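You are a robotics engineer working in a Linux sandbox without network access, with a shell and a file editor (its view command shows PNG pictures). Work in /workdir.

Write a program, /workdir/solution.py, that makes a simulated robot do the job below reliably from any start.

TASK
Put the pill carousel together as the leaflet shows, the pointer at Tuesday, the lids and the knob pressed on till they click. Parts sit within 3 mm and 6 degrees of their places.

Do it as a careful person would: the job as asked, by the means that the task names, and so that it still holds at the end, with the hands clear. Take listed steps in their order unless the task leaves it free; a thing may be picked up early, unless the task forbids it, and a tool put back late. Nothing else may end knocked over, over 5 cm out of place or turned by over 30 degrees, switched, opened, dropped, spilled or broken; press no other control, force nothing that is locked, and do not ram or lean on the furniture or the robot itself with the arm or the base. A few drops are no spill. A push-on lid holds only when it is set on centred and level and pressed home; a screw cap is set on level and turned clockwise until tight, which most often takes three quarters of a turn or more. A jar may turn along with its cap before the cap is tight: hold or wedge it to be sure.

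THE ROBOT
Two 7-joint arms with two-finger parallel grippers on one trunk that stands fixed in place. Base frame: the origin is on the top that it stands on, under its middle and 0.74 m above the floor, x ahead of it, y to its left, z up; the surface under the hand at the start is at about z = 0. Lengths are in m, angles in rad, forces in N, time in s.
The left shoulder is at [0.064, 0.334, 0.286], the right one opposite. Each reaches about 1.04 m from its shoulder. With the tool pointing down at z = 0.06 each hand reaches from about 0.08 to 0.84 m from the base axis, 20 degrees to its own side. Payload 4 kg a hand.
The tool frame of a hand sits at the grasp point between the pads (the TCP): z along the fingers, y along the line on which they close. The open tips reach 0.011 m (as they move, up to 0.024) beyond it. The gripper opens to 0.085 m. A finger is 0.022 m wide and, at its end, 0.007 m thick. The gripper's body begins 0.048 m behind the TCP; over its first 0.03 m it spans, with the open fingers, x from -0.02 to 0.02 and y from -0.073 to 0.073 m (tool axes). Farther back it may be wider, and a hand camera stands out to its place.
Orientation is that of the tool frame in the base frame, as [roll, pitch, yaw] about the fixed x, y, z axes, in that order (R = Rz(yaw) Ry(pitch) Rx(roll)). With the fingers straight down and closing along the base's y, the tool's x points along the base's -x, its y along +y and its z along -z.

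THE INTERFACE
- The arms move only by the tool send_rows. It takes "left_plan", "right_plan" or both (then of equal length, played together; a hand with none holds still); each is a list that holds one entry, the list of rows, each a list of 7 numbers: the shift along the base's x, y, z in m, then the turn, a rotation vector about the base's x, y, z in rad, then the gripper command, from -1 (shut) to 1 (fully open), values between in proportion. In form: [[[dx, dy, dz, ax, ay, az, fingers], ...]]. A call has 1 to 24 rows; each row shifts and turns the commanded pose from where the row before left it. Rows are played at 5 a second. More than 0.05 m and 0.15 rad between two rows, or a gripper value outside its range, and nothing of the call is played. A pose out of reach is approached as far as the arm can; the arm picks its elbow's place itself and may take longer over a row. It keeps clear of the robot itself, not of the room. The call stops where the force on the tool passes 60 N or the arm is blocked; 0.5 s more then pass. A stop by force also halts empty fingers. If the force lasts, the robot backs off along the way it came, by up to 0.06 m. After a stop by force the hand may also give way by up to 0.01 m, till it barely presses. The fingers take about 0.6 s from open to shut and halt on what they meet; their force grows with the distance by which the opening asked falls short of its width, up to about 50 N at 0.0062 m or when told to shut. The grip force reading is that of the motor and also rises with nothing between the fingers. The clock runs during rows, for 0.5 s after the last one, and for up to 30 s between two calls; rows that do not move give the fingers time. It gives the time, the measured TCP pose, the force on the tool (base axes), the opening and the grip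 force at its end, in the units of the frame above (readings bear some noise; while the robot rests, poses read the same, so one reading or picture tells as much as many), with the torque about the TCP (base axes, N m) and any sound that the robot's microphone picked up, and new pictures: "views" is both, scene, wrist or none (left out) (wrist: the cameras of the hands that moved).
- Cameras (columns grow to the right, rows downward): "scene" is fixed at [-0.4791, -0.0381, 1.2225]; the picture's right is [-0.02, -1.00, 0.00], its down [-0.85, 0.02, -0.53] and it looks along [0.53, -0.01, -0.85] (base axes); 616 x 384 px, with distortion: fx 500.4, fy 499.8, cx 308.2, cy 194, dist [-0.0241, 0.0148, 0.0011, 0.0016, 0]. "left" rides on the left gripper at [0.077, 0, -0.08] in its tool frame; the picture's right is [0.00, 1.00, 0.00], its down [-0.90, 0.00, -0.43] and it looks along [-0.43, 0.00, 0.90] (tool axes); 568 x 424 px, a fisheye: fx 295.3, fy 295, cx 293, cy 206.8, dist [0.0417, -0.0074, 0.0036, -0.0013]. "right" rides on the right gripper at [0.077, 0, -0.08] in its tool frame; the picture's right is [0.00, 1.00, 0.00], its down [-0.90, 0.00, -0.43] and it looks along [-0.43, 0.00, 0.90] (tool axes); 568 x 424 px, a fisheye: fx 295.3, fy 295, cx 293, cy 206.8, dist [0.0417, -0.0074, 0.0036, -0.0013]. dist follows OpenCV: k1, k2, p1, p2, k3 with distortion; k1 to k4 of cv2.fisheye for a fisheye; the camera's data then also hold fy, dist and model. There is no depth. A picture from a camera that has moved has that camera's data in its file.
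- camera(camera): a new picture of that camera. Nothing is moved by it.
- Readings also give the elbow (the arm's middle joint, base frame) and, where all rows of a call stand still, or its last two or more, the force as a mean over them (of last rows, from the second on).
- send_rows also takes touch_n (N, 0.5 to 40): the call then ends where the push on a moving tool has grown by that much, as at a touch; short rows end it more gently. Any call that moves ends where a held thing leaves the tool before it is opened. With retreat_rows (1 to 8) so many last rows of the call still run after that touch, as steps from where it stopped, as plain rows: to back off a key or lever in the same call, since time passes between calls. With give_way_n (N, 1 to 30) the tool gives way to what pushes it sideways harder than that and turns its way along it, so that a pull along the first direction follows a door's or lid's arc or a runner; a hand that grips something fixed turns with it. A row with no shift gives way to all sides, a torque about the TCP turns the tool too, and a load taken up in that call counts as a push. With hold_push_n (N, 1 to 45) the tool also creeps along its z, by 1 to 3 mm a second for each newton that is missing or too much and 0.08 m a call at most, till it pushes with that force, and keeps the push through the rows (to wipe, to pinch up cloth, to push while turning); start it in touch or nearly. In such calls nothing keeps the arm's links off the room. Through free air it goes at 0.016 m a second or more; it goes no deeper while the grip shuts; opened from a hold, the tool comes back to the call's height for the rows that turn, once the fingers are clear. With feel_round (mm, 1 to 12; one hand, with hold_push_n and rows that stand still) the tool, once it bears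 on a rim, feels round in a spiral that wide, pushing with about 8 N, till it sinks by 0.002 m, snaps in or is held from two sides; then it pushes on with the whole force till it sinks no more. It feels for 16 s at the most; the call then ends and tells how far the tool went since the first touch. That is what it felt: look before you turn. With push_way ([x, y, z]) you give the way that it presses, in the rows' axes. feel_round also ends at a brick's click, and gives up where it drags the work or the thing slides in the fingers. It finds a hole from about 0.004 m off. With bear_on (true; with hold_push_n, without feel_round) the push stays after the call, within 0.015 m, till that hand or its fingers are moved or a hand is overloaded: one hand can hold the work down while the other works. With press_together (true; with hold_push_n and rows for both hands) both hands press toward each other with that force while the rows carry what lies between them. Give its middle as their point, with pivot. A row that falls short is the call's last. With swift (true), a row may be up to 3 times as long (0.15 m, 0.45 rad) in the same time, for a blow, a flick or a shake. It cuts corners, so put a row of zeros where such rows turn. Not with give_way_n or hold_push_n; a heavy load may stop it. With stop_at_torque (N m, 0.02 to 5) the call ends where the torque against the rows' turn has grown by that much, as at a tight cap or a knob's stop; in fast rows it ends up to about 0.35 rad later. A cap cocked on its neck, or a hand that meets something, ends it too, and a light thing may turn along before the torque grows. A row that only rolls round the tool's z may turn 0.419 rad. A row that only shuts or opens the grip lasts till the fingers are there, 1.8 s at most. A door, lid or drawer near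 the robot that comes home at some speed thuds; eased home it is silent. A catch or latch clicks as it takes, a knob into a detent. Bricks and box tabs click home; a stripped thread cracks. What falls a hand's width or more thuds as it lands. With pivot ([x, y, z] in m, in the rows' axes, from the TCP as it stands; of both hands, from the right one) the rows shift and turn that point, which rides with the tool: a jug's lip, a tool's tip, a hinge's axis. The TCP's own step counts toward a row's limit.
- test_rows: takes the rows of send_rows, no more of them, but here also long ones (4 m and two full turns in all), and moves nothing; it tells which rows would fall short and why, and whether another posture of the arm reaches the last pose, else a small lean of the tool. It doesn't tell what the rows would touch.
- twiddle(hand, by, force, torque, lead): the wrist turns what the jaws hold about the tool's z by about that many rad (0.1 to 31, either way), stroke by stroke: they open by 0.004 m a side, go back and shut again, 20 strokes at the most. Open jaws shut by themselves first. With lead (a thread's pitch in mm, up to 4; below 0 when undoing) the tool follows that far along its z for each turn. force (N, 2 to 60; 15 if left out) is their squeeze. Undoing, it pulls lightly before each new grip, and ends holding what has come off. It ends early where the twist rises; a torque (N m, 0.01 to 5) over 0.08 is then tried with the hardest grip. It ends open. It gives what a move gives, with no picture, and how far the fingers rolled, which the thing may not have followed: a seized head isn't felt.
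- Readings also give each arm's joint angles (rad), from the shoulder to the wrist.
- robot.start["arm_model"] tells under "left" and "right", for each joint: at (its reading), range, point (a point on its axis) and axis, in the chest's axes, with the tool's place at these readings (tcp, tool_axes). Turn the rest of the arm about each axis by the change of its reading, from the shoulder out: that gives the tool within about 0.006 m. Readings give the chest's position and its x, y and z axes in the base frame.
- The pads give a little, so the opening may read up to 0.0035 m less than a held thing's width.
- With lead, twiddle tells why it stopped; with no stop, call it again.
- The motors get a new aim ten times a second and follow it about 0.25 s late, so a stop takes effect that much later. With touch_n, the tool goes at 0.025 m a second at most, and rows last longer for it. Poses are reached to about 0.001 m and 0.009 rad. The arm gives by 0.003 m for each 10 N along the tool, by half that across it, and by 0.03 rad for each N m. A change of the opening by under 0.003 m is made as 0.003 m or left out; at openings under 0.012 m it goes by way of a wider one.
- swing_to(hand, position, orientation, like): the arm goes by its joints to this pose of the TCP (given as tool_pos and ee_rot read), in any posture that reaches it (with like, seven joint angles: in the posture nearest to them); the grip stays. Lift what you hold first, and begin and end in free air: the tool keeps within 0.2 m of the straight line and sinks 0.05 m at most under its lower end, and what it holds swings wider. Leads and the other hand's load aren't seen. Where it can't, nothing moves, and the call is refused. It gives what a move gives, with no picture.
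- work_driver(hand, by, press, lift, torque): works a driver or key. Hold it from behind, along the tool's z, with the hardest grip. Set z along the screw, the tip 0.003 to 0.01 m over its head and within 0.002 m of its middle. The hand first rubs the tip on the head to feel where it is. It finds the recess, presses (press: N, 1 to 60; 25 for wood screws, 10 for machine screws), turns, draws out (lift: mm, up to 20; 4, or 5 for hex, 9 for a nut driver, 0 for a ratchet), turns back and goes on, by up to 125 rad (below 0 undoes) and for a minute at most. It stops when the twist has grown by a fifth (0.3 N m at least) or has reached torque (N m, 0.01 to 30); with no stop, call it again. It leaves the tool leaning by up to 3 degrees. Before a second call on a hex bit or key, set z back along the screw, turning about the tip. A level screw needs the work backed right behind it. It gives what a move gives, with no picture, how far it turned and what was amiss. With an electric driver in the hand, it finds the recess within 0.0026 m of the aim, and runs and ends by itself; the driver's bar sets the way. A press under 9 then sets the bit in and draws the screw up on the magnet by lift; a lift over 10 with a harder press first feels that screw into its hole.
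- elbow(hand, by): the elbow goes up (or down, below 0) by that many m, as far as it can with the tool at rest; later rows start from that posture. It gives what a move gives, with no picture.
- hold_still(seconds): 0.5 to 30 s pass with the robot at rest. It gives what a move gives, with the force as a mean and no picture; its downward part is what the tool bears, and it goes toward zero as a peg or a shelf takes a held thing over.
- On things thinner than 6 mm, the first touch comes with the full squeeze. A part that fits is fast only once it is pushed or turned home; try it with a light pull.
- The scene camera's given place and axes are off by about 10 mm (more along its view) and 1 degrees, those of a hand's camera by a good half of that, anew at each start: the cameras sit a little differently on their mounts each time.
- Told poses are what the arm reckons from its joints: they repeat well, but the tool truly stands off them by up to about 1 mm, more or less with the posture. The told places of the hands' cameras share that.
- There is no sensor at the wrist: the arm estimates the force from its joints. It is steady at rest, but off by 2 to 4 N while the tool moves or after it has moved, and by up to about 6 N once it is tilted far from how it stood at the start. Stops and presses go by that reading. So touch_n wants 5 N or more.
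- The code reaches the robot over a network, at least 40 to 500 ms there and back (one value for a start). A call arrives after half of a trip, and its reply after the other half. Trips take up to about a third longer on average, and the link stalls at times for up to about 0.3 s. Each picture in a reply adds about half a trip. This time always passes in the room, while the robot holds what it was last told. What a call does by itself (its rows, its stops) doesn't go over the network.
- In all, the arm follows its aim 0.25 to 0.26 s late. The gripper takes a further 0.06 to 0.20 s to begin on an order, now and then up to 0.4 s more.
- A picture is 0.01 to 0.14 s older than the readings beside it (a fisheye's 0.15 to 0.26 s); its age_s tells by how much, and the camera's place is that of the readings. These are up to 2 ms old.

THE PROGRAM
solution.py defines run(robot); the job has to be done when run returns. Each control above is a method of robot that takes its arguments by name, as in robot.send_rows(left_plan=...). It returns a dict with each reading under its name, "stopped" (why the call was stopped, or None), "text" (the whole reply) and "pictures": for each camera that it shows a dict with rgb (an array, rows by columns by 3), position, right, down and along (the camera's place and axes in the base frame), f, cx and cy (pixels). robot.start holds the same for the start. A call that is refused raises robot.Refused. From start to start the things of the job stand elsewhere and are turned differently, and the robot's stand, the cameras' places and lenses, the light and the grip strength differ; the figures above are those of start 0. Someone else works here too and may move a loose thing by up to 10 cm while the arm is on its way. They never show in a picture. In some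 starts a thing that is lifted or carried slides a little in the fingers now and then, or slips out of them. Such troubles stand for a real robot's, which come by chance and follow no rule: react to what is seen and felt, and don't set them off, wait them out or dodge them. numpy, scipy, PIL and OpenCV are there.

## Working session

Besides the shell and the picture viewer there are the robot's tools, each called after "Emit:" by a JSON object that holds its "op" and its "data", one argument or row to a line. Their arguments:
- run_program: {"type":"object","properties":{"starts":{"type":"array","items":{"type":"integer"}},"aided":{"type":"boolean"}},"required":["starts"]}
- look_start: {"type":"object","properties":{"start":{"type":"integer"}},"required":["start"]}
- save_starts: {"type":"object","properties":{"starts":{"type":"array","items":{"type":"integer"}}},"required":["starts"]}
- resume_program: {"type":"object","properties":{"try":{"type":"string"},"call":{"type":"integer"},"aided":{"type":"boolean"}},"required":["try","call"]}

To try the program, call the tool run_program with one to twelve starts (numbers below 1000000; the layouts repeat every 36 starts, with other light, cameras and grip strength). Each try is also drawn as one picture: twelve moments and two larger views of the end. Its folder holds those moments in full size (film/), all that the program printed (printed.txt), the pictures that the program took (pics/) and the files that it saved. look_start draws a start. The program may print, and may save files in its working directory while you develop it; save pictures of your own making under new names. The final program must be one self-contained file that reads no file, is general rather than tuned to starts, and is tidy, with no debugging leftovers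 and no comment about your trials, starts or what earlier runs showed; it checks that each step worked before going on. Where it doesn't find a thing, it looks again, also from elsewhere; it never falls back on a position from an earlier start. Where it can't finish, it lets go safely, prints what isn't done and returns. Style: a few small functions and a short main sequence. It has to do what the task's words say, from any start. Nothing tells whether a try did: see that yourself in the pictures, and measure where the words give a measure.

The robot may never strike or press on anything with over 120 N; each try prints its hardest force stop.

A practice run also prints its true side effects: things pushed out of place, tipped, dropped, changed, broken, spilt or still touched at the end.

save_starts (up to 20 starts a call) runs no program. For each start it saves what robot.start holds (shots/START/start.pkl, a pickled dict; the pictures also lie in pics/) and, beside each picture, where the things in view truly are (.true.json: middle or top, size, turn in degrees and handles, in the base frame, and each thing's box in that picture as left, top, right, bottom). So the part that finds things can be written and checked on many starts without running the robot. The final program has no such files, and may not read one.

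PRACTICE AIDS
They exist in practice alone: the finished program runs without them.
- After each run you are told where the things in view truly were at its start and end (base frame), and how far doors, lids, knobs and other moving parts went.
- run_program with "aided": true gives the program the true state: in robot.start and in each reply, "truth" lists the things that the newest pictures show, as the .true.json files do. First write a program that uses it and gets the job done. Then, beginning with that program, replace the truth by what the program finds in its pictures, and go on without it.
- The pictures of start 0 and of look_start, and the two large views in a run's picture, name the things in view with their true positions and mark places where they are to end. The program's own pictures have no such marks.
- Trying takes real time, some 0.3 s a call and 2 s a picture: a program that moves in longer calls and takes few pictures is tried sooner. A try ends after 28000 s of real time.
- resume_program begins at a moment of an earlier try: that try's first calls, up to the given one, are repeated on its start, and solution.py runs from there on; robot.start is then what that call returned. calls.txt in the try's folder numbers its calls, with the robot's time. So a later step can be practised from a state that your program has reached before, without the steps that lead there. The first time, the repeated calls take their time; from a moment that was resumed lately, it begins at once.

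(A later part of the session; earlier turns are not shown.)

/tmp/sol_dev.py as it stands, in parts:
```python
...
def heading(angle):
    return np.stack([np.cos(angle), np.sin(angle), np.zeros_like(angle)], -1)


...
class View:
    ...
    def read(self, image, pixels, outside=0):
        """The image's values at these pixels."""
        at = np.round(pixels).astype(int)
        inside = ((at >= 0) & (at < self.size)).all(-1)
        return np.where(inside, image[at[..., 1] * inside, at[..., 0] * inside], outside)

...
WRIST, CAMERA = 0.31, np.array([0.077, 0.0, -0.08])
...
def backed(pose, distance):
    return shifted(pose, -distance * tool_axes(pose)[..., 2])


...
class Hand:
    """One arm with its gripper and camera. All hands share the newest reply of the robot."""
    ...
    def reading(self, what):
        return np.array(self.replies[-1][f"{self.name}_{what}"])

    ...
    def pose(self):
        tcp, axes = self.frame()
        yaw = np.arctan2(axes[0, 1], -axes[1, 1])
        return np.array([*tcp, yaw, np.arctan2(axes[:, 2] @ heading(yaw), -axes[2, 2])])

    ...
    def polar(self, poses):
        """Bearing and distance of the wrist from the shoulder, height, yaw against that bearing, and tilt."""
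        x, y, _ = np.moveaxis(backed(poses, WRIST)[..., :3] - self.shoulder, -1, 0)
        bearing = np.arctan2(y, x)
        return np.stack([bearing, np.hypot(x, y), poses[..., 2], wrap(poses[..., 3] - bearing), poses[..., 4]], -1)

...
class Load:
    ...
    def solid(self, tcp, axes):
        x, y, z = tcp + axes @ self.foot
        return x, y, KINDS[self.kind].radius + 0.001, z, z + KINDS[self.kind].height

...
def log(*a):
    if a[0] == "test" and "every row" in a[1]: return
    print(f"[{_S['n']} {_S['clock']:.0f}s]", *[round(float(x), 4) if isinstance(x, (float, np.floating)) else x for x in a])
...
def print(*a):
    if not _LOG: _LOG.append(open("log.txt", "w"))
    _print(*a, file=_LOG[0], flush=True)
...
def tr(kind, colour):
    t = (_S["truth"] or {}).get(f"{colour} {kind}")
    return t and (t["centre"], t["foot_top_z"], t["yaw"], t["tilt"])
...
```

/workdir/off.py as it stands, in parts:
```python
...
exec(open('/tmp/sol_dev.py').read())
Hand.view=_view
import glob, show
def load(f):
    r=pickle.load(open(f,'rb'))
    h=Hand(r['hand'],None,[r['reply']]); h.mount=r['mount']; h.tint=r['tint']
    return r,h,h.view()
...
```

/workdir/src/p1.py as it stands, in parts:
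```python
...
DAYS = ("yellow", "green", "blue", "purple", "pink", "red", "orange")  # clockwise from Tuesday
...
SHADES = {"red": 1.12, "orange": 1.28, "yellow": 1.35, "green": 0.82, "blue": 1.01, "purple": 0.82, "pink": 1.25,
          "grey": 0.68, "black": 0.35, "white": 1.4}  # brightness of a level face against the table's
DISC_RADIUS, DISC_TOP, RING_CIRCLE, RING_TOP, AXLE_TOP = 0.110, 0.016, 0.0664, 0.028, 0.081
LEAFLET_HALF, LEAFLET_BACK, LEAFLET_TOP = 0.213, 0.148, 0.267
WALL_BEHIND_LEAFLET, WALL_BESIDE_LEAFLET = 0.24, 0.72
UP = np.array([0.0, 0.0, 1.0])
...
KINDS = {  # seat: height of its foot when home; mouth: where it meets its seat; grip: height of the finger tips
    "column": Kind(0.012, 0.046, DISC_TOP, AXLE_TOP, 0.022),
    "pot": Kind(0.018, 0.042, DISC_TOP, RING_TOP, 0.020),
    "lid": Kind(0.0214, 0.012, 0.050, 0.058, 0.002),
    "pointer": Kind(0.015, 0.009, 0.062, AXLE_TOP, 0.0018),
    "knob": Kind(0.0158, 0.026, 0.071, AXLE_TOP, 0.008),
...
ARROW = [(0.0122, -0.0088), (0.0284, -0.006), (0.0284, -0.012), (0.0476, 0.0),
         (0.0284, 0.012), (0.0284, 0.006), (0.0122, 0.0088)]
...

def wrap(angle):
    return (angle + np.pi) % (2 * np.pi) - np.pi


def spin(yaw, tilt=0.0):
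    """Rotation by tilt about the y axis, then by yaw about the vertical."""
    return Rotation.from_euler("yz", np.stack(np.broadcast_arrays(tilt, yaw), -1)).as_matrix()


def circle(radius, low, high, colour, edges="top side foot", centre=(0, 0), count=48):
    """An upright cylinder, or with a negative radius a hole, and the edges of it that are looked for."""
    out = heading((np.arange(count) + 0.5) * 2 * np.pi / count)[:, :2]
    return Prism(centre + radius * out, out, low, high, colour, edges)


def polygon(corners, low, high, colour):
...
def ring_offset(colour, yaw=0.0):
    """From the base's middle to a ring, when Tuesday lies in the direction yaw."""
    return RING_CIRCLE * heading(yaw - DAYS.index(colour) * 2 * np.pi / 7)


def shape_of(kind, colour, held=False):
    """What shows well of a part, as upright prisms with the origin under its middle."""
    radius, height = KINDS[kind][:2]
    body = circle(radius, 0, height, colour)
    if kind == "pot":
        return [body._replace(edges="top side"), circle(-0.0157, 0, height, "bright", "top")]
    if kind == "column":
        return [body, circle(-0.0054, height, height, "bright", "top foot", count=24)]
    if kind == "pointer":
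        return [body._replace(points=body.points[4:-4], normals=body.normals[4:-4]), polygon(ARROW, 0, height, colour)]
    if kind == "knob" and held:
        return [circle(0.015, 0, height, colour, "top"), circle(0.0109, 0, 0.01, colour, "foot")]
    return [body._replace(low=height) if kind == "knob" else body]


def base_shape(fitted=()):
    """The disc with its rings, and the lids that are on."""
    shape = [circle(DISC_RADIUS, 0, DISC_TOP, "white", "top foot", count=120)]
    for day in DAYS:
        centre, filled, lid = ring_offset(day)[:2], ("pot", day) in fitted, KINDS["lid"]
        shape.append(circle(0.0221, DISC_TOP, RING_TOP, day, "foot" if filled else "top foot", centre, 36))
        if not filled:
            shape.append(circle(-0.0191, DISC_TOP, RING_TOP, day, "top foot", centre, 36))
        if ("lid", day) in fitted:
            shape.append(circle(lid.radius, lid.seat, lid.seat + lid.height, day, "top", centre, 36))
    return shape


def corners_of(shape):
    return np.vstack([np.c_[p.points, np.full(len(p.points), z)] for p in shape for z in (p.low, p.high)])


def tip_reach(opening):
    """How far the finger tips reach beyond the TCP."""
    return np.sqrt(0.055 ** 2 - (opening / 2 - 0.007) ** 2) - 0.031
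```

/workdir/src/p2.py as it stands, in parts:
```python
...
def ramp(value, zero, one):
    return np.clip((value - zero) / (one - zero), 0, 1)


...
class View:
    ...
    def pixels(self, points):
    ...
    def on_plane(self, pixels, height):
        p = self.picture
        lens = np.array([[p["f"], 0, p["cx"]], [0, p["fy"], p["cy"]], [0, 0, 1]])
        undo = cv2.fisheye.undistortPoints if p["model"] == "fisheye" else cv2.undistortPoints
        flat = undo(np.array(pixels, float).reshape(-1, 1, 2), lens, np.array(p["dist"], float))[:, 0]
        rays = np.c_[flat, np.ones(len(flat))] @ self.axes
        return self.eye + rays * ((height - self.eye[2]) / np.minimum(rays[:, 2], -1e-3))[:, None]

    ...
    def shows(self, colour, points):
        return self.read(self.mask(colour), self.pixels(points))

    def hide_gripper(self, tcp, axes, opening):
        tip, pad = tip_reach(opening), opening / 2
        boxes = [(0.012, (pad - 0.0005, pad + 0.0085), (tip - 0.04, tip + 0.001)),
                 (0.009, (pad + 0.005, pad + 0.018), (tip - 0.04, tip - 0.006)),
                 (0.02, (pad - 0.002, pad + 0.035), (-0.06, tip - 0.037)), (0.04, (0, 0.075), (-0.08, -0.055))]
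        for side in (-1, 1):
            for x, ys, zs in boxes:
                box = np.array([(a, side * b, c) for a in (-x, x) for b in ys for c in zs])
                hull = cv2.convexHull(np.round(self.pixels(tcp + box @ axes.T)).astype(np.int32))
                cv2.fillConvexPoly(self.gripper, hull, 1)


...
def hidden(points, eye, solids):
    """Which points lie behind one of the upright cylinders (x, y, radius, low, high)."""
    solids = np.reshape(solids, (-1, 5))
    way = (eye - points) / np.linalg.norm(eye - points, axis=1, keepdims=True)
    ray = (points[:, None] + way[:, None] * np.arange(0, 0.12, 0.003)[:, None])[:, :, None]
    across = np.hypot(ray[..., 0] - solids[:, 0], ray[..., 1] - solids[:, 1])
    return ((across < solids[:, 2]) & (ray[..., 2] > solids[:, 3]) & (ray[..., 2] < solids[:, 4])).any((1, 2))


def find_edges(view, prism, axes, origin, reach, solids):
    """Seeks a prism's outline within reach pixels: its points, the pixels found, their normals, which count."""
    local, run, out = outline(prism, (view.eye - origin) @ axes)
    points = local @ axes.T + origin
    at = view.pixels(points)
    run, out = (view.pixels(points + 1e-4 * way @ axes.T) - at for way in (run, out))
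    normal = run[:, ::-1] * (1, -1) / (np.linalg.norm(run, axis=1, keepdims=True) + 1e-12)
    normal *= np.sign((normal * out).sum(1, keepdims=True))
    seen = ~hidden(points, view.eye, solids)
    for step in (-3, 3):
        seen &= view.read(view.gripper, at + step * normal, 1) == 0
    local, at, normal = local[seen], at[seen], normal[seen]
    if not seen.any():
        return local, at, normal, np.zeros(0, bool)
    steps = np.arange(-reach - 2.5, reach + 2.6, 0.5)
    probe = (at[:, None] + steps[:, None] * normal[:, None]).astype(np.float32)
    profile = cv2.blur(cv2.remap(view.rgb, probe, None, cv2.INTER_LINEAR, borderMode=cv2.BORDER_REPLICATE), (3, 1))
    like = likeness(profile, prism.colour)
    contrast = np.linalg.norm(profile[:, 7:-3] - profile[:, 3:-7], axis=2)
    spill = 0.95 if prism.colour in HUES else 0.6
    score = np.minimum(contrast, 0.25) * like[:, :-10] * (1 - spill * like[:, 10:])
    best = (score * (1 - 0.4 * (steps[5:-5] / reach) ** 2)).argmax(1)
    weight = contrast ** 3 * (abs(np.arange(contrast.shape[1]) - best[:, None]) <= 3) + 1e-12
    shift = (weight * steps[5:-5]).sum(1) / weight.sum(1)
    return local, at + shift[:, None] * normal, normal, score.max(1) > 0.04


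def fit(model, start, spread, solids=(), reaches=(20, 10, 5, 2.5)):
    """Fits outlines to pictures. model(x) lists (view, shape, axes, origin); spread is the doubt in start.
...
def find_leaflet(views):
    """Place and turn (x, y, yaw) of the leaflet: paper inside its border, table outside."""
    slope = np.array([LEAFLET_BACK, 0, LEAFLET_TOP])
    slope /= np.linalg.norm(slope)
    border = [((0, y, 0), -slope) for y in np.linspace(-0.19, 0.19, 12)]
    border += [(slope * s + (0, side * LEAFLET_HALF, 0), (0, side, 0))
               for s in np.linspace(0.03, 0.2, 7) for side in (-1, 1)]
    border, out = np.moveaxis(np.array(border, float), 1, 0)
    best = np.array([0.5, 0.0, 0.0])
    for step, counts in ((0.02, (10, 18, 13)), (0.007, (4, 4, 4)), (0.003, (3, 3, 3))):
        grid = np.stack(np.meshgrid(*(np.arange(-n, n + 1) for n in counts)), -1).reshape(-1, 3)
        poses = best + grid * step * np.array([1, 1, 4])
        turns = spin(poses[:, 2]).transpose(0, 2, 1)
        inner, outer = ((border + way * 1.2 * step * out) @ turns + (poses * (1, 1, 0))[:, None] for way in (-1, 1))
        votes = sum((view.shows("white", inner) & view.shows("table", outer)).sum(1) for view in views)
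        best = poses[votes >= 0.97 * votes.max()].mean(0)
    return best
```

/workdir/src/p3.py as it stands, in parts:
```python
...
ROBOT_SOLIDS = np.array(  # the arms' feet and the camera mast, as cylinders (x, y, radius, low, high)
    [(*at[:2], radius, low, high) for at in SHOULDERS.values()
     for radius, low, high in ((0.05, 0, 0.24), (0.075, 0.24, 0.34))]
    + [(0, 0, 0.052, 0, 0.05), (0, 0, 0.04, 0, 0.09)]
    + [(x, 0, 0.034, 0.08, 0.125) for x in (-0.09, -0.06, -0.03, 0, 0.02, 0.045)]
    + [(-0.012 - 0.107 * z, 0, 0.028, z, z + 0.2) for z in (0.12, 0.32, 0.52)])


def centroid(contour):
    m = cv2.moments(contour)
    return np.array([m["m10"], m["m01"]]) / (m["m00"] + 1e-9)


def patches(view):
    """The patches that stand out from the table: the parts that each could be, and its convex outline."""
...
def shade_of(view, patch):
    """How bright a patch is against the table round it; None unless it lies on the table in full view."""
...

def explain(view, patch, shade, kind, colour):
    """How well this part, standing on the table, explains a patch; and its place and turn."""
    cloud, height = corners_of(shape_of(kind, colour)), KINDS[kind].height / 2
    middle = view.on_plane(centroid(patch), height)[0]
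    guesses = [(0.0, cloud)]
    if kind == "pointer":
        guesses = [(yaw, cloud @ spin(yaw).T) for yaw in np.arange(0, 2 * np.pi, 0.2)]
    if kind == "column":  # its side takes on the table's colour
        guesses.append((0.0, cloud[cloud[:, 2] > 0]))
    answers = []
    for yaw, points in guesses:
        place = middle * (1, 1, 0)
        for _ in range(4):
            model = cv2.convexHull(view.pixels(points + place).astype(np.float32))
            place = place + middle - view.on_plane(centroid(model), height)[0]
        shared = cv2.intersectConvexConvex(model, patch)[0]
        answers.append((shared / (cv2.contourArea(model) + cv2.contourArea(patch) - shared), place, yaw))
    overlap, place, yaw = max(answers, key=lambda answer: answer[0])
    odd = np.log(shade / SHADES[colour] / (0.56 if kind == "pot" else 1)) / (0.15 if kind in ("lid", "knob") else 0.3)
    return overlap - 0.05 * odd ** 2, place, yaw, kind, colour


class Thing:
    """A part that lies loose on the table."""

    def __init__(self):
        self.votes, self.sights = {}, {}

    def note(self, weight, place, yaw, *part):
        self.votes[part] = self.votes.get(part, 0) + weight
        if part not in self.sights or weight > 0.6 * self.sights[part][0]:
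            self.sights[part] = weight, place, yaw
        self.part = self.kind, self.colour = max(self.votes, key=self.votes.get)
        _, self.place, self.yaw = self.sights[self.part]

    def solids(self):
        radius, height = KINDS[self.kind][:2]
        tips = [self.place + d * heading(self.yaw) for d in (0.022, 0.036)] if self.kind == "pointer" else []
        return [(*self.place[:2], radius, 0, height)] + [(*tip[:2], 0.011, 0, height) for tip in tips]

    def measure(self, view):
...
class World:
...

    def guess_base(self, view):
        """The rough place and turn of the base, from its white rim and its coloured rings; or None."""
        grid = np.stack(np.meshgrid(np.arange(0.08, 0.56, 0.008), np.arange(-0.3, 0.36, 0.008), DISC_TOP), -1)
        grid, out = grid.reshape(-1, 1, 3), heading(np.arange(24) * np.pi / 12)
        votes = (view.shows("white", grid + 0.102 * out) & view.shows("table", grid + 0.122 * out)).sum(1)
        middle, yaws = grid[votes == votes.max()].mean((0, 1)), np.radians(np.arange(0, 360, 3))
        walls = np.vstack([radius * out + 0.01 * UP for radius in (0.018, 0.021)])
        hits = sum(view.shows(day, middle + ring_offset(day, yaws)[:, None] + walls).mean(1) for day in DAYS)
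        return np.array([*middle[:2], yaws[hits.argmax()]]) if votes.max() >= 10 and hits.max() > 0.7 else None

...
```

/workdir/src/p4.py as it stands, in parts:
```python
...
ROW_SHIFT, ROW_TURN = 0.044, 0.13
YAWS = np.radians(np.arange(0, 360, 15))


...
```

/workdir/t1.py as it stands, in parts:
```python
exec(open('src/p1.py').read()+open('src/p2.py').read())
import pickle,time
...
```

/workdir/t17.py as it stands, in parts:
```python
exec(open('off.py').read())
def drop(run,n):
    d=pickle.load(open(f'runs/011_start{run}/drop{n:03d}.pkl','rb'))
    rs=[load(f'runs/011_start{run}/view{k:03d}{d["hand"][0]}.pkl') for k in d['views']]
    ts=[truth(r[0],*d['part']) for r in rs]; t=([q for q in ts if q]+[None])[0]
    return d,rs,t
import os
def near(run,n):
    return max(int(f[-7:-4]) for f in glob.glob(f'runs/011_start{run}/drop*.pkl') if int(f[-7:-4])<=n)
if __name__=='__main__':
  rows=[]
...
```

View /workdir/v/a.png

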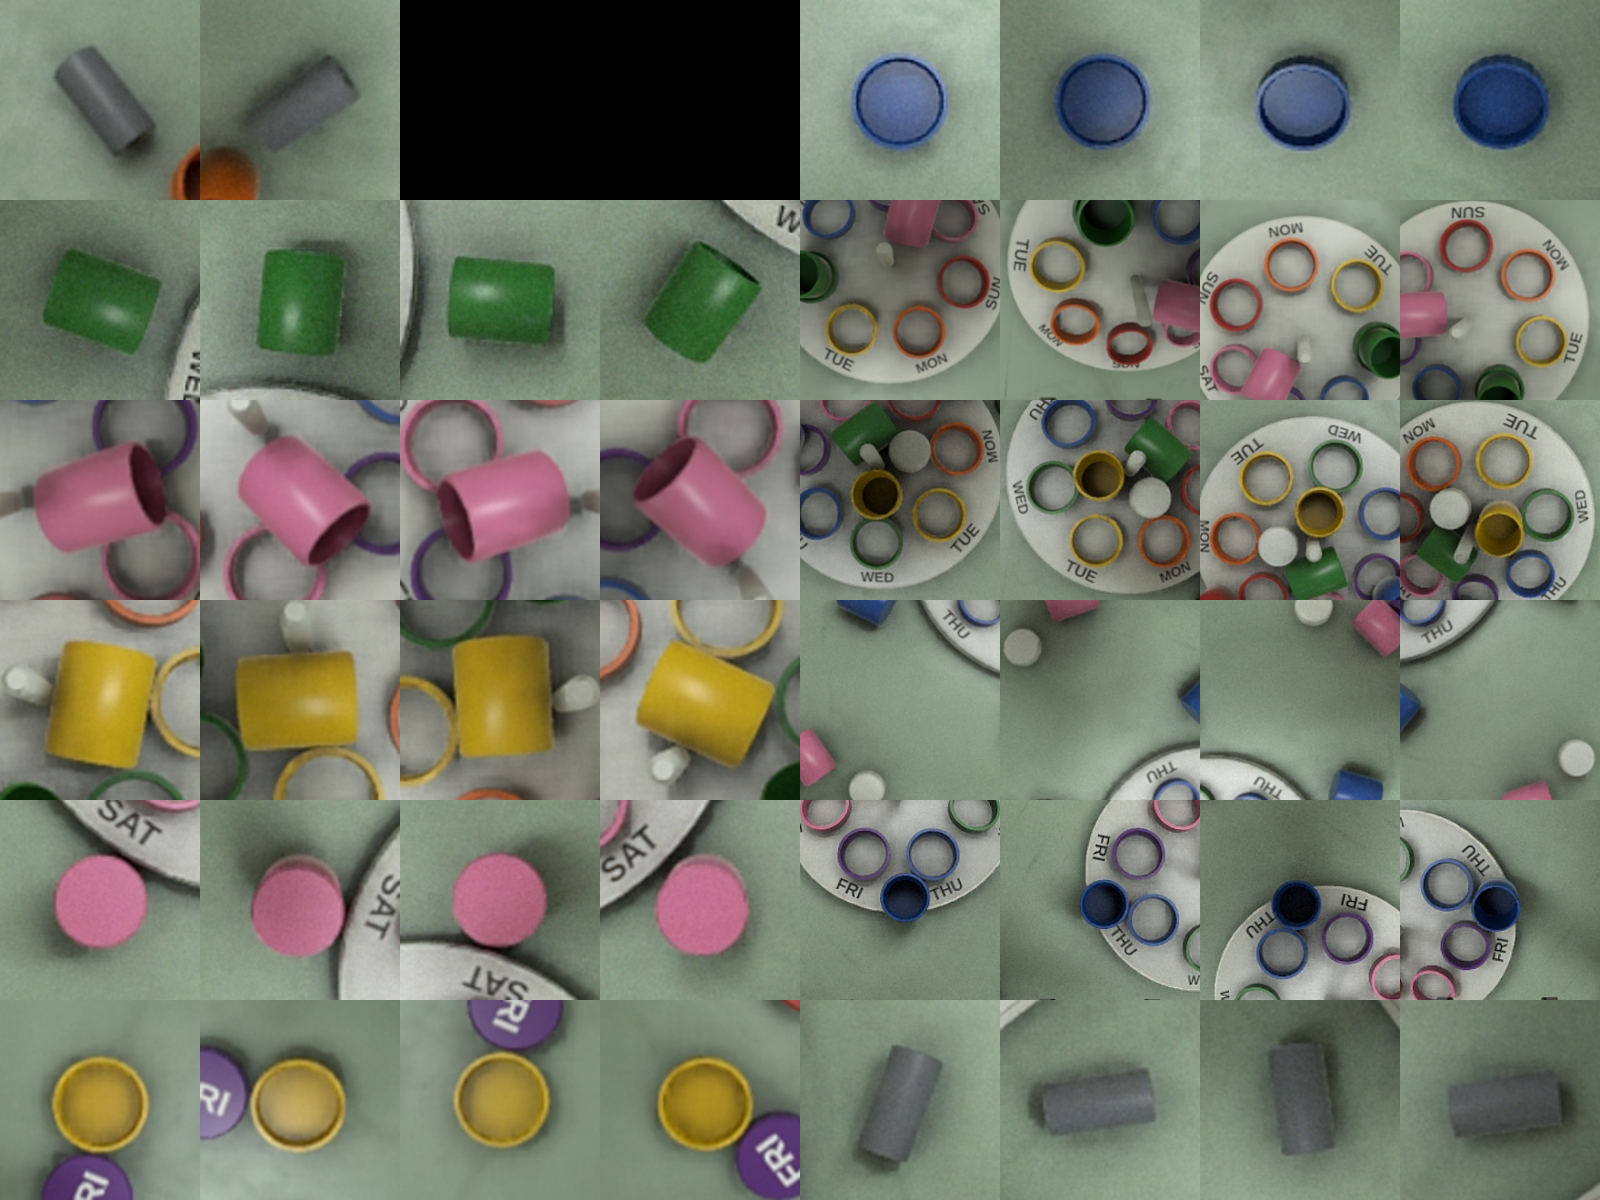

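```bash
cd /workdir
grep -E "^\[2(2[0-9]|3[0-6]) " runs/011_start1/log.txt | cut -c1-330; python3 - <<'E'
import pickle,glob,numpy as np
np.set_printoptions(precision=2,suppress=True)
for f in sorted(glob.glob('runs/011_start1/view2[23]*')):
    r=pickle.load(open(f,'rb')); h=r['hand']; print(f[-8:],np.array(r['reply'][h+'_elbow']),np.array(r['reply'][h+'_tool_pos']),np.array(r['reply'][h+'_joint angles']),r['leaflet'])
E
```

```text
[222 413s] go right 0.4922 [0.2152 0.199  0.0941 2.0944 0.    ]
[223 419s] measure [0.2267 0.1843] [ 0.2255  0.1957 -0.    ] 0.1897 ([0.374, -0.393, 0.006], [0.0, 0.012], 140.0, 0)
[223 419s] trouble Trouble('it is not where it was')
[223 419s] ===== lid yellow
[224 419s] go right 0.1207 [0.1955 0.2277 0.0941 2.0944 0.    ]
[225 421s] measure [0.1974 0.2244] [ 0.198  0.227 -0.   ] 0.2931 ([0.335, -0.179, 0.006], [0.0, 0.012], -80.0, 0)
[225 421s] trouble Trouble('it is not where it was')
[225 421s] ===== lid orange
[226 421s] go right 0.0815 [ 0.4489 -0.1039  0.0941  1.309   0.    ]
[227 425s] measure [ 0.4502 -0.104 ] [ 0.4498 -0.104  -0.    ] 1.0 ([0.449, -0.104, 0.006], [0.0, 0.012], -50.0, 0)
[229 429s] width 0.0424 19.1 [ 0.3418  0.7659 -0.4814]
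[232 434s] !! stopped in row 10 (right hand): the arm was blocked (upper arm on something outside); the commanded pose is now the measured one ['the right upper arm leant on something, up to 112 N', 'hardest press of base, trunk or arm so far: 86 N', 'stops so far: 1']
[232 434s] trouble Trouble('the right hand did not get there: stopped in row 10 (right hand): the arm was blocked (upper arm on something outside); the commanded pose is now the measured one')
[232 434s] ===== lid red
[234 441s] elbow -0.2793 -0.2792 ['right hand out of reach, approached as far as the arm can: row 1', 'hardest press of base, trunk or arm so far: 86 N', 'stops so far: 1']
[235 441s] go right 0.2226 [ 0.4196 -0.0893  0.0936  2.0944 -0.003 ]
223r.pkl [ 0.14 -0.05  0.58] [0.21 0.2  0.09] [ 1.31  0.78  0.05  1.41 -0.04  0.96  0.85] [ 0.52 -0.    0.09]
225r.pkl [ 0.13 -0.03  0.57] [0.2  0.23 0.09] [ 1.35  0.82  0.04  1.32 -0.04  1.    0.8 ] [ 0.52 -0.    0.09]
227r.pkl [ 0.25 -0.18  0.63] [ 0.45 -0.1   0.1 ] [ 0.7   0.6   0.25  1.8  -0.2   0.77  0.96] [ 0.52 -0.    0.09]
```

```bash
cd /workdir && cat > t16.py <<'E'
exec(open('off.py').read())
np.set_printoptions(precision=2)
import sys
D=[]
for run in sys.argv[1:]:
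  for f in sorted(glob.glob(run+'/view*.pkl')):
    r=pickle.load(open(f,'rb')); h=Hand(r['hand'],None,[r['reply']]); p=h.polar(h.pose()); e=h.reading('elbow')-h.shoulder
    D.append([np.cross(heading(p[0]),e)[2],e@heading(p[0]),np.sin(p[4])*np.sin(p[3]),p[1],p[3],backed(h.pose(),WRIST)[2],h.side,p[0]])
D=np.array(D); print(len(D))
A=np.c_[D[:,2],D[:,4],D[:,6],D[:,7],np.ones(len(D))]; c=np.linalg.lstsq(A,D[:,0],rcond=None)[0]; print('lat',c,np.percentile(abs(D[:,0]-A@c),[50,90,99,100]),np.percentile(abs(D[:,0]),[50,90,99,100]))
A=np.c_[D[:,3],D[:,5],np.ones(len(D))]; c=np.linalg.lstsq(A,D[:,1],rcond=None)[0]; print('rad',c,np.percentile(abs(D[:,1]-A@c),[50,90,99,100]))
print(D[abs(D[:,2])>.42][:,[0,2,3,4]][:20])
E
python3 t16.py runs/011_start*
```

```text
(no output)
```

```bash
cd /workdir && python3 t16.py runs/011_start* 2>&1 | tail; echo rc $?; tail -5 /tmp/sol_dev.py; ls log.txt; cat log.txt | head -30
```

```text
rc 0
    t = time.time(); c = time.process_time()
    try: _run(Spy(robot))
    except Exception:
        import traceback; print(traceback.format_exc()); _print(traceback.format_exc()[-400:])
    finally: _print("real", round(time.time() - t), "cpu", round(time.process_time() - c))
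log.txt
443
lat [ 0.04 -0.03 -0.01 -0.02 -0.  ] [0.03 0.08 0.14 0.21] [0.03 0.11 0.19 0.27]
rad [ 0.77 -0.57  0.12] [0.01 0.03 0.04 0.09]
[[ 0.06 -0.42  0.53 -0.94]
 [-0.15 -0.43  0.5  -1.53]
 [ 0.01 -0.72  0.51 -1.6 ]]
```

```bash
cd /workdir && rm log.txt && sed -i 's/^Hand.view=_view/Hand.view=_view; print=_print/' off.py && cp -r src src_v1 && python3 - <<'E'
s=open('src/p1.py').read()
a=s.index('def shape_of('); b=s.index('def base_shape(')
s=s[:a]+'''def shape_of(kind, colour, state="standing"):
    """What shows well of a standing, held or fallen part, as upright prisms with the origin under its middle."""
    radius, height = KINDS[kind][:2]
    body = circle(radius, 0, height, colour)
    if kind == "pointer":
        return [body._replace(points=body.points[4:-4], normals=body.normals[4:-4]), polygon(ARROW, 0, height, colour)]
    if kind == "knob":
        rims = [circle(0.015, 0.012, height, colour, "top"), circle(0.0109, 0, 0.012, colour, "foot")]
        return [body._replace(low=height)] if state == "standing" else rims
    if kind == "lid" or state == "fallen":
        return [body]
    if kind == "pot":
        return [body._replace(edges="top side"), circle(-0.0157, 0, height, "bright", "top")]
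    return [body, circle(-0.0054, height, height, "bright", "top foot", count=24)]


'''+s[b:]
s=s.replace('''def wrap(angle):''','''def bearing_of(vector):
    return np.arctan2(vector[..., 1], vector[..., 0])


def unit(vector):
    return vector / (np.linalg.norm(vector, axis=-1, keepdims=True) + 1e-12)


def wrap(angle):''')
s=s.replace('''def tip_reach(''','''def cylinder_round(points):
    """The upright cylinder (x, y, radius, low, high) that encloses these points."""
    (x, y), radius = cv2.minEnclosingCircle(np.float32(1000 * points[:, :2]))
    return x / 1000, y / 1000, radius / 1000, points[:, 2].min(), points[:, 2].max()


def tip_reach(''')
open('src/p1.py','w').write(s)

s=open('src/p2.py').read()
s=s.replace('''                box = np.array([(a, side * b, c) for a in (-x, x) for b in ys for c in zs])
                hull = cv2.convexHull(np.round(self.pixels(tcp + box @ axes.T)).astype(np.int32))
                cv2.fillConvexPoly(self.gripper, hull, 1)
''','''                box = np.array([(a, side * b, c) for a in (-x, x) for b in ys for c in zs])
                self.paint(self.gripper, tcp + box @ axes.T)
''')
s=s.replace('''    def hide_gripper(''','''    def paint(self, image, points):
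        """Marks the pixels that a convex body with these corners covers."""
        cv2.fillConvexPoly(image, cv2.convexHull(np.round(self.pixels(points)).astype(np.int32)), 1)

    def hide_gripper(''')
s=s.replace("normal = run[:, ::-1] * (1, -1) / (np.linalg.norm(run, axis=1, keepdims=True) + 1e-12)","normal = unit(run[:, ::-1] * (1, -1))")
s=s.replace("way = (eye - points) / np.linalg.norm(eye - points, axis=1, keepdims=True)\n    ray = (points[:, None] + way[:, None] *","ray = (points[:, None] + unit(eye - points)[:, None] *")
s=s.replace('''    slope = np.array([LEAFLET_BACK, 0, LEAFLET_TOP])
    slope /= np.linalg.norm(slope)
''','''    slope = unit(np.array([LEAFLET_BACK, 0, LEAFLET_TOP]))
''')
open('src/p2.py','w').write(s)

s=open('src/p3.py').read()
a=s.index('def explain('); b=s.index('    def guess_base(')
s=s[:a]+'''def explain(view, patch, shade, kind, colour):
    """How well this part, standing on the table, explains a patch; and its place and axes."""
    cloud, height = corners_of(shape_of(kind, colour)), KINDS[kind].height / 2
    middle = view.on_plane(centroid(patch), height)[0]
    guesses = [(0.0, cloud)]
    if kind == "pointer":
        guesses = [(yaw, cloud @ spin(yaw).T) for yaw in np.arange(0, 2 * np.pi, 0.2)]
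    if kind == "column":  # its side takes on the table's colour
        guesses.append((0.0, cloud[cloud[:, 2] > 0]))
    answers = []
    for yaw, points in guesses:
        place = middle * (1, 1, 0)
        for _ in range(4):
            model = cv2.convexHull(view.pixels(points + place).astype(np.float32))
            place = place + middle - view.on_plane(centroid(model), height)[0]
        shared = cv2.intersectConvexConvex(model, patch)[0]
        answers.append((shared / (cv2.contourArea(model) + cv2.contourArea(patch) - shared), place, yaw))
    overlap, place, yaw = max(answers, key=lambda answer: answer[0])
    odd = np.log(shade / SHADES[colour] / (0.56 if kind == "pot" else 1)) / (0.15 if kind in ("lid", "knob") else 0.3)
    return overlap - 0.05 * odd ** 2, place, spin(yaw), (kind, colour)


def top_votes(views, kind, middle, axes, solids):
    """Above zero if the end that the z axis points to is the top: a pot's dark hollow, a lid's white letters."""
    votes, ring = 0.0, heading(np.arange(32) * np.pi / 16) @ axes.T
    for view, side in itertools.product(views, (1, -1)):
        end = middle + side * axes[:, 2] * KINDS[kind].height / 2
        facing = side * axes[:, 2] @ unit(view.eye - end)
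        face = end + np.vstack([radius * ring for radius in (0.003, 0.006, 0.009, 0.012)])
        covered = hidden(face, view.eye, solids) | (view.read(view.gripper, view.pixels(face), 1) > 0)
        if facing < 0.3 or covered.mean() > 0.3:
            continue
        if kind == "pot":
            inside, rim = (view.read(view.rgb.max(2), view.pixels(at)) for at in (face, end + 0.0168 * ring))
            mark = ramp(np.median(inside) / (np.median(rim) + 0.01), 0.95, 0.65)
        else:
            pale = view.read(view.rgb.min(2), view.pixels(face[~covered])) / view.read(view.smooth.max(2), view.pixels(face[~covered])).mean()
            mark = ramp(np.percentile(pale, 92) - np.percentile(pale, 30), 0.12, 0.3)
        log("mark", side, facing, mark)
        votes += side * facing * (mark - 0.5)
    return votes


class Thing:
    """A loose part: the place of its foot, its axes, and whether it stands on the table as it should."""

    def __init__(self, *sight):
        self.votes, self.sights = {}, {}
        if sight:
            self.note(100, *sight)

    def note(self, weight, place, axes, part):
        self.votes[part] = self.votes.get(part, 0) + weight
        if part not in self.sights or weight > 0.6 * self.sights[part][0]:
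            self.sights[part] = weight, place, axes
        self.part = self.kind, self.colour = max(self.votes, key=self.votes.get)
        _, self.place, self.axes = self.sights[self.part]
        self.upright = self.axes[2, 2] > 0.999
        self.fallen = not self.upright or self.place[2] > 0.004
        self.corners = self.place + corners_of(shape_of(*self.part, "fallen")) @ self.axes.T
        self.solid = cylinder_round(self.corners)

    def measure(self, view, solids):
        """Refines its place from its outline; tells whether that was found."""
        def model(x):
            return [(view, shape, spin(x[2]) @ self.axes, self.place + x * (1, 1, 0))]

        shape = shape_of(*self.part, "standing" if self.upright else "fallen")
        turn = 0.2 if self.kind == "pointer" or abs(self.axes[2, 2]) < 0.999 else 1e-6
        x, share = fit(model, np.zeros(3), np.array([0.008, 0.008, turn]), solids)
        log("measure", self.place, x, share, tr(*self.part))
        if share > 0.35:
            self.note(max(10, self.sights[self.part][0]), model(x)[0][3], model(x)[0][2], self.part)
        return share > 0.35

    def gone(self, view):
        spots = self.place + 0.009 * heading(np.arange(8) * np.pi / 4) + KINDS[self.kind].height * UP
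        return not self.fallen and np.linalg.norm(self.place - view.eye) < 0.55 and view.shows("table", spots).all()

    def width(self, yaw):
        """How wide it is between the pads of a hand with this yaw."""
        return 2 * KINDS[self.kind].radius if self.upright else np.ptp(self.corners @ heading(yaw + np.pi / 2))

    def grips(self):
        """The point on which the pads should close, and the hand's yaws for that."""
        kind, (nose, _, up) = KINDS[self.kind], self.axes.T
        if self.upright:
            along = bearing_of(nose) + np.radians([0, 20, -20, 180, 160, 200])
            return self.place + (kind.grip + 0.008) * UP, along if self.kind == "pointer" else YAWS
        turns = np.radians([0, 180] if abs(up[2]) > 0.25 else [0, 180, 90, 270])
        return np.array([*self.solid[:2], np.mean(self.solid[3:])]), YAWS if up[2] < -0.999 else bearing_of(up) + turns


class World:
    """The leaflet, the base (x, y, direction of Tuesday), the loose parts and those already fitted."""

    def __init__(self, leaflet):
        self.leaflet, self.base, self.loose, self.fitted = leaflet, None, [], []

    def seat_of(self, kind, colour):
        offset = ring_offset(colour, self.base[2]) if colour in DAYS else 0
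        return np.array([*self.base[:2], KINDS[kind].seat]) + offset

    def over_base(self, points):
        return np.linalg.norm(points[..., :2] - self.base[:2], axis=-1) < DISC_RADIUS + 0.02

    def carousel_solids(self):
        if self.base is None:
            return []
        solids = [(*self.base[:2], 0.005, 0, AXLE_TOP)]
        for kind, colour in self.fitted:
            x, y, z = self.seat_of(kind, colour)
            solids.append((x, y, KINDS[kind].radius, z, z + KINDS[kind].height))
        return solids

    def solids(self, but=()):
        solids = [*ROBOT_SOLIDS, *self.carousel_solids(), *(thing.solid for thing in self.loose if thing not in but)]
        if self.base is not None:
            solids += [(*self.base[:2], DISC_RADIUS, 0, DISC_TOP)]
            solids += [(*self.seat_of("pot", day)[:2], 0.0221, 0, RING_TOP) for day in DAYS]
        return np.array(solids)

    def leaflet_gap(self, points):
        """Distance to the leaflet on its stand, or to the walls round it."""
        x, y, z = np.moveaxis((points - self.leaflet * (1, 1, 0)) @ spin(self.leaflet[2]), -1, 0)
        front = (z * LEAFLET_BACK - x * LEAFLET_TOP) / np.hypot(LEAFLET_BACK, LEAFLET_TOP)
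        stand = np.maximum(np.maximum(front, z - LEAFLET_TOP), abs(y) - LEAFLET_HALF)
        return np.minimum(stand - 0.006, np.minimum(WALL_BEHIND_LEAFLET - x, WALL_BESIDE_LEAFLET - abs(y)))

    def gap(self, centres, radii=0.0, but=()):
        """Room between sets of spheres and all that is known."""
        x, y, radius, low, high = self.solids(but).T
        across = np.hypot(centres[..., 0, None] - x, centres[..., 1, None] - y) - radius
        along = np.maximum(low - centres[..., 2, None], centres[..., 2, None] - high)
        apart = np.hypot(np.maximum(across, 0), np.maximum(along, 0)) + np.minimum(np.maximum(across, along), 0)
        return (np.minimum(apart.min(-1), self.leaflet_gap(centres)) - radii).min(-1)

    def find(self, part):
        things = [thing for thing in self.loose if thing.part == part]
        return max(things, key=lambda thing: thing.votes[part], default=None)

    def sights(self, view):
        """The patches that lie on the table in full view: what each could be, its outline, place and shade."""
        for parts, patch in patches(view):
            spot = view.on_plane(centroid(patch), 0.01)[0]
            on_leaflet = self.leaflet_gap(np.linspace(spot, view.eye, 50)[:40]).min() < -0.004
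            shade = np.linalg.norm(spot - view.eye) < 0.6 and not on_leaflet and shade_of(view, patch)
            if shade:
                yield parts, patch, spot, shade

    def note_parts(self, view):
        """Notes the parts that stand in a picture, and forgets those whose places show bare table."""
        standing, seen = [thing for thing in self.loose if not thing.fallen], []
        for parts, patch, spot, shade in self.sights(view):
            match, place, axes, part = max((explain(view, patch, shade, *part) for part in parts), key=lambda a: a[0])
            if match > 0.55 and self.gap(place[None] + 0.008 * UP, but=standing) > 0:
                same = [t for t in standing + seen if np.linalg.norm(t.place - place) < (0.045 if t.part == part else 0.022)]
                seen.append(same[0] if same else Thing())
                seen[-1].note((match - 0.5) / np.linalg.norm(spot - view.eye) ** 2, place, axes, part)
        self.loose = list(dict.fromkeys(seen + [thing for thing in self.loose if not thing.gone(view)]))

    def unexplained(self, view, colour):
        """A mask of this colour, faint where the parts that are known account for it."""
        known = np.zeros_like(view.gripper)
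        things = self.loose + [Thing(self.seat_of(*part), np.eye(3), part) for part in self.fitted]
        for thing in things:
            if thing.colour == colour:
                view.paint(known, thing.corners)
        return np.float32(view.mask(colour) * (1 - 0.6 * cv2.dilate(known, None, iterations=4)))

    def note_fallen(self, part, views, spot):
        """Seeks a part that may lie any way up round a spot, in pictures from several sides; tells if it is there."""
        def cover(points, blur):
            return np.mean([view.read(cv2.GaussianBlur(mask, (0, 0), blur), view.pixels(points))
                            for view, mask in zip(views, masks)], 0)

        def settle(place, axes):
            def model(x):
                turned = Rotation.from_rotvec(x[3:]).as_matrix() @ axes
                return [(view, shape, turned, x[:3] - turned @ middle) for view in views]

            x, share = fit(model, [*place, 0, 0, 0], np.repeat([0.006, 0.3], 3), solids, (14, 7, 4, 2.5))
            return share * (self.gap(x[None, :3]) > -0.006), x[:3], model(x)[0][2]

        shape, masks = shape_of(*part, "fallen"), [self.unexplained(view, part[1]) for view in views]
        corners = corners_of(shape)
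        middle = (corners.min(0) + corners.max(0)) / 2
        solids = [solid for solid in self.solids() if solid[4] > RING_TOP]
        grid = np.mgrid[-0.15:0.15:0.005, -0.15:0.15:0.005, 0.005:0.085:0.005].reshape(3, -1).T + (*spot[:2], 0)
        votes = (cover(grid, 6) - 0.7 * cover(grid, 25)) * (self.gap(grid[:, None]) > -0.006)
        fits = [settle(self.seat_of(*part) + middle, np.eye(3))]
        for _ in range(3):
            place = grid[votes.argmax()]
            inside = cover(place + (corners - middle) @ TUMBLES.transpose(0, 2, 1), 3).mean(1)
            fits += [settle(place, axes) for axes in TUMBLES[np.argsort(-inside)[:6]]]
            share, centre, axes = max(fits, key=lambda found: found[0])
            log("fallen", place, votes.max(), [round(f[0], 2) for f in fits], centre, axes[:, 2], tr(*part))
            if share > 0.5:
                break
            votes[np.linalg.norm(grid - place, axis=1) < 0.025] = -1
        else:
            return False
        top = top_votes(views, part[0], centre, axes, solids) if part[0] in ("pot", "lid") else axes[2, 2]
        axes = axes * (1, -1, -1) if top < 0 and part[0] != "knob" else axes
        if abs(axes[2, 2]) > 0.993:
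            axes = spin(bearing_of(axes[:, 0])) * (1, np.sign(axes[2, 2]), np.sign(axes[2, 2]))
        place = centre - axes @ middle
        self.loose.append(Thing(place * (1, 1, abs(place[2]) > 0.004), axes, part))
        return True

'''+s[b:]
s=s.replace('''    + [(-0.012 - 0.107 * z, 0, 0.028, z, z + 0.2) for z in (0.12, 0.32, 0.52)])
''','''    + [(-0.012 - 0.107 * z, 0, 0.028, z, z + 0.2) for z in (0.12, 0.32, 0.52)])
YAWS = np.radians(np.arange(0, 360, 15))
TUMBLES = Rotation.from_euler("xz", list(itertools.product(range(0, 181, 30), range(0, 360, 20))), True).as_matrix()
''')
open('src/p3.py','w').write(s)
s=open('src/p4.py').read()
s=s.replace("YAWS = np.radians(np.arange(0, 360, 15))\n","")
open('src/p4.py','w').write(s)
E
cat > t18.py <<'E'
exec(open('t17.py').read().split("if __name__")[0])
import sys,time
np.set_printoptions(precision=3)
LOG=[]; log=lambda *a: LOG.append(a)
tiles=[]
for f in sorted(glob.glob('runs/011_start*/drop*.pkl')):
    run,n=int(f.split('start')[1].split('/')[0]),int(f[-7:-4])
    d,rs,t=drop(run,n)
    if len(rs)<2 or len(sys.argv)>1 and d['part'][0] not in sys.argv[1:]: continue
    r=rs[0][0]; w=World(r['leaflet']); w.base=r['base']; w.fitted=r['fitted']
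    c=np.array(t['centre'] if t else d['spot'])
    w.loose=[Thing(p,spin(y),q) for q,p,y in d['loose'] if q!=d['part'] and np.linalg.norm(p[:2]-c[:2])>.04]
    LOG.clear(); t0=time.time(); ok=w.note_fallen(d['part'],[x[2] for x in rs],c+(.02,-.03,0))
    L=[l for l in LOG if l[0]=='fallen'][-1]; th=w.loose[-1]
    print(run,n,*d['part'],ok,'%.1fs'%(time.time()-t0),'share',max(L[3]),len(L[3]),'err',(1000*(L[4]-c)).round(0) if t else L[4],'tilt %.0f'%np.degrees(np.arccos(th.axes[2,2])) if ok else '',t and t['tilt'],[(l[1],round(float(l[3]),1)) for l in LOG if l[0]=='mark'])
E
python3 t18.py 2>&1 | sed 's/np.float64//g'
```

```text
1 48 column grey True 0.7s share 0.52 7 err [-2. -3. 12.] tilt 41 90 []
1 67 pot green True 1.1s share 0.88 7 err [-0.  1. -0.] tilt 96 90 []
1 98 pot yellow True 0.8s share 0.93 7 err [-0. -1.  1.] tilt 96 90 []
1 117 pot orange True 1.1s share 0.87 7 err [-0. -0.  0.] tilt 96 90 []
1 140 pot red True 0.8s share 0.51 7 err [ 5.  6. -6.] tilt 173 90 [(1, 0.0), (1, 0.0), (1, 0.0)]
1 160 pot pink True 1.1s share 0.87 7 err [ 1.  1. -1.] tilt 95 90 []
1 179 pot purple True 1.0s share 0.85 7 err [1. 2. 1.] tilt 83 90 []
1 209 pot blue True 1.0s share 0.92 7 err [ 1.  1. -1.] tilt 94 90 []
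1 255 lid red True 0.8s share 0.79 7 err [ 0.21  -0.019  0.023] tilt 90 None [(-1, 0.8), (-1, 0.2)]
1 329 knob white True 0.8s share 0.63 7 err [0.374 0.24  0.082] tilt 149 None []
11 51 column grey True 1.2s share 0.63 7 err [-2.  2. -4.] tilt 48 90 []
11 110 pot yellow True 1.1s share 0.53 7 err [-255.   -8.   34.] tilt 164 90 [(1, 0.0)]
11 133 pot orange True 1.0s share 0.89 7 err [-1.  0. -1.] tilt 95 90 []
11 151 pot red True 1.2s share 0.81 7 err [-2.  0.  2.] tilt 85 90 []
11 174 pot pink True 1.4s share 0.81 7 err [-1.  0. -7.] tilt 127 66 [(-1, 0.0), (-1, 0.0), (-1, 0.0), (-1, 0.0)]
11 195 pot purple True 1.2s share 0.52 7 err [-1. -1.  5.] tilt 130 90 [(1, 0.0), (1, 0.0), (1, 0.0)]
11 229 pot blue True 1.2s share 0.82 7 err [-3.  2. -2.] tilt 97 90 []
11 249 lid green True 1.0s share 0.82 7 err [-1.  2.  7.] tilt 34 15 [(-1, 1.0), (-1, 1.0), (-1, 1.0), (-1, 1.0)]
11 272 lid yellow True 1.1s share 0.93 7 err [-0.  1.  4.] tilt 146 180 [(-1, 0.0), (-1, 0.0), (-1, 0.0), (-1, 0.0)]
11 293 lid orange True 1.0s share 0.95 7 err [ 0.413 -0.309  0.007] tilt 170 None [(1, 0.0), (1, 0.0), (1, 0.0), (1, 0.0)]
11 388 knob white True 1.8s share 0.56 13 err [0.391 0.056 0.011] tilt 54 None []
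14 72 pot green True 1.3s share 0.59 7 err [ 3.  2. -5.] tilt 48 53 [(1, 1.0), (1, 1.0), (1, 1.0), (1, 1.0)]
14 91 pot yellow True 1.1s share 0.81 7 err [1. 2. 1.] tilt 95 90 []
14 112 pot orange True 1.0s share 0.94 7 err [-1.  1. -0.] tilt 96 90 []
14 130 pot red True 1.2s share 1.0 7 err [ -48. -376.   17.] tilt 15 90 []
14 152 pot pink True 1.1s share 0.93 7 err [1. 1. 1.] tilt 86 90 []
14 175 pot purple True 1.2s share 0.85 7 err [ 2. -0.  1.] tilt 83 90 []
14 222 lid green True 0.9s share 0.92 7 err [ 0.358 -0.334  0.005] tilt 143 None [(1, 0.0), (1, 0.0), (1, 0.0), (1, 0.0)]
14 242 lid yellow True 1.2s share 0.98 7 err [ 0.381 -0.161  0.016] tilt 148 None [(-1, 0.0), (-1, 0.0), (-1, 0.0), (-1, 0.0)]
2 72 pot green True 1.1s share 0.95 7 err [ 0. -0. -2.] tilt 98 90 []
2 103 pot orange True 1.2s share 0.98 7 err [ 0.  0. -0.] tilt 90 90 []
2 126 pot red True 1.3s share 0.83 7 err [ 31. -23.  -1.] tilt 180 0 [(1, 0.0), (1, 0.1), (1, 0.0), (1, 0.0)]
2 171 pot blue True 1.2s share 0.97 7 err [ 1. -1.  5.] tilt 0 0 [(1, 1.0), (1, 1.0), (1, 1.0), (1, 1.0)]
2 210 lid red True 0.9s share 0.95 7 err [ 0.175 -0.181  0.007] tilt 140 None [(1, 0.0), (1, 0.0), (1, 0.0), (1, 0.0)]
2 263 lid blue True 0.9s share 0.73 7 err [ 1. -1. -2.] tilt 131 180 [(1, 0.0), (1, 0.5), (1, 0.0), (1, 0.0)]
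2 311 knob white True 1.6s share 0.57 13 err [ 0.369  0.082 -0.018] tilt 87 None []
20 56 column grey True 1.1s share 0.6 7 err [ 0.  0. -5.] tilt 43 90 []
20 76 pot green True 1.2s share 0.68 7 err [ 2. -0.  3.] tilt 78 90 [(1, 1.0)]
20 111 pot yellow True 1.1s share 0.61 7 err [  8. -42.   8.] tilt 180 0 [(1, 0.4), (1, 0.0), (1, 0.0), (1, 0.2)]
20 134 pot orange True 0.9s share 0.93 7 err [-0.  2. -0.] tilt 96 90 []
20 155 pot red True 0.9s share 0.64 7 err [-31.  22.   8.] tilt 180 0 [(1, 0.0), (1, 0.0), (1, 0.0)]
20 183 pot pink True 1.5s share 0.91 13 err [ 0.  0. -1.] tilt 180 180 [(-1, 0.0), (-1, 0.0), (-1, 0.0), (-1, 0.0)]
20 202 pot purple True 0.9s share 0.88 7 err [1. 0. 1.] tilt 86 90 []
20 225 pot blue True 0.9s share 0.54 7 err [-42. -50. -17.] tilt 168 0 [(1, 0.0), (1, 0.0), (1, 0.0), (1, 0.0)]
20 248 lid green True 0.9s share 0.86 7 err [ 0.422 -0.17  -0.001] tilt 148 None [(-1, 0.0), (-1, 0.0), (-1, 0.0), (-1, 0.0)]
20 358 knob white True 1.0s share 0.59 7 err [0.366 0.118 0.02 ] tilt 86 None []
```

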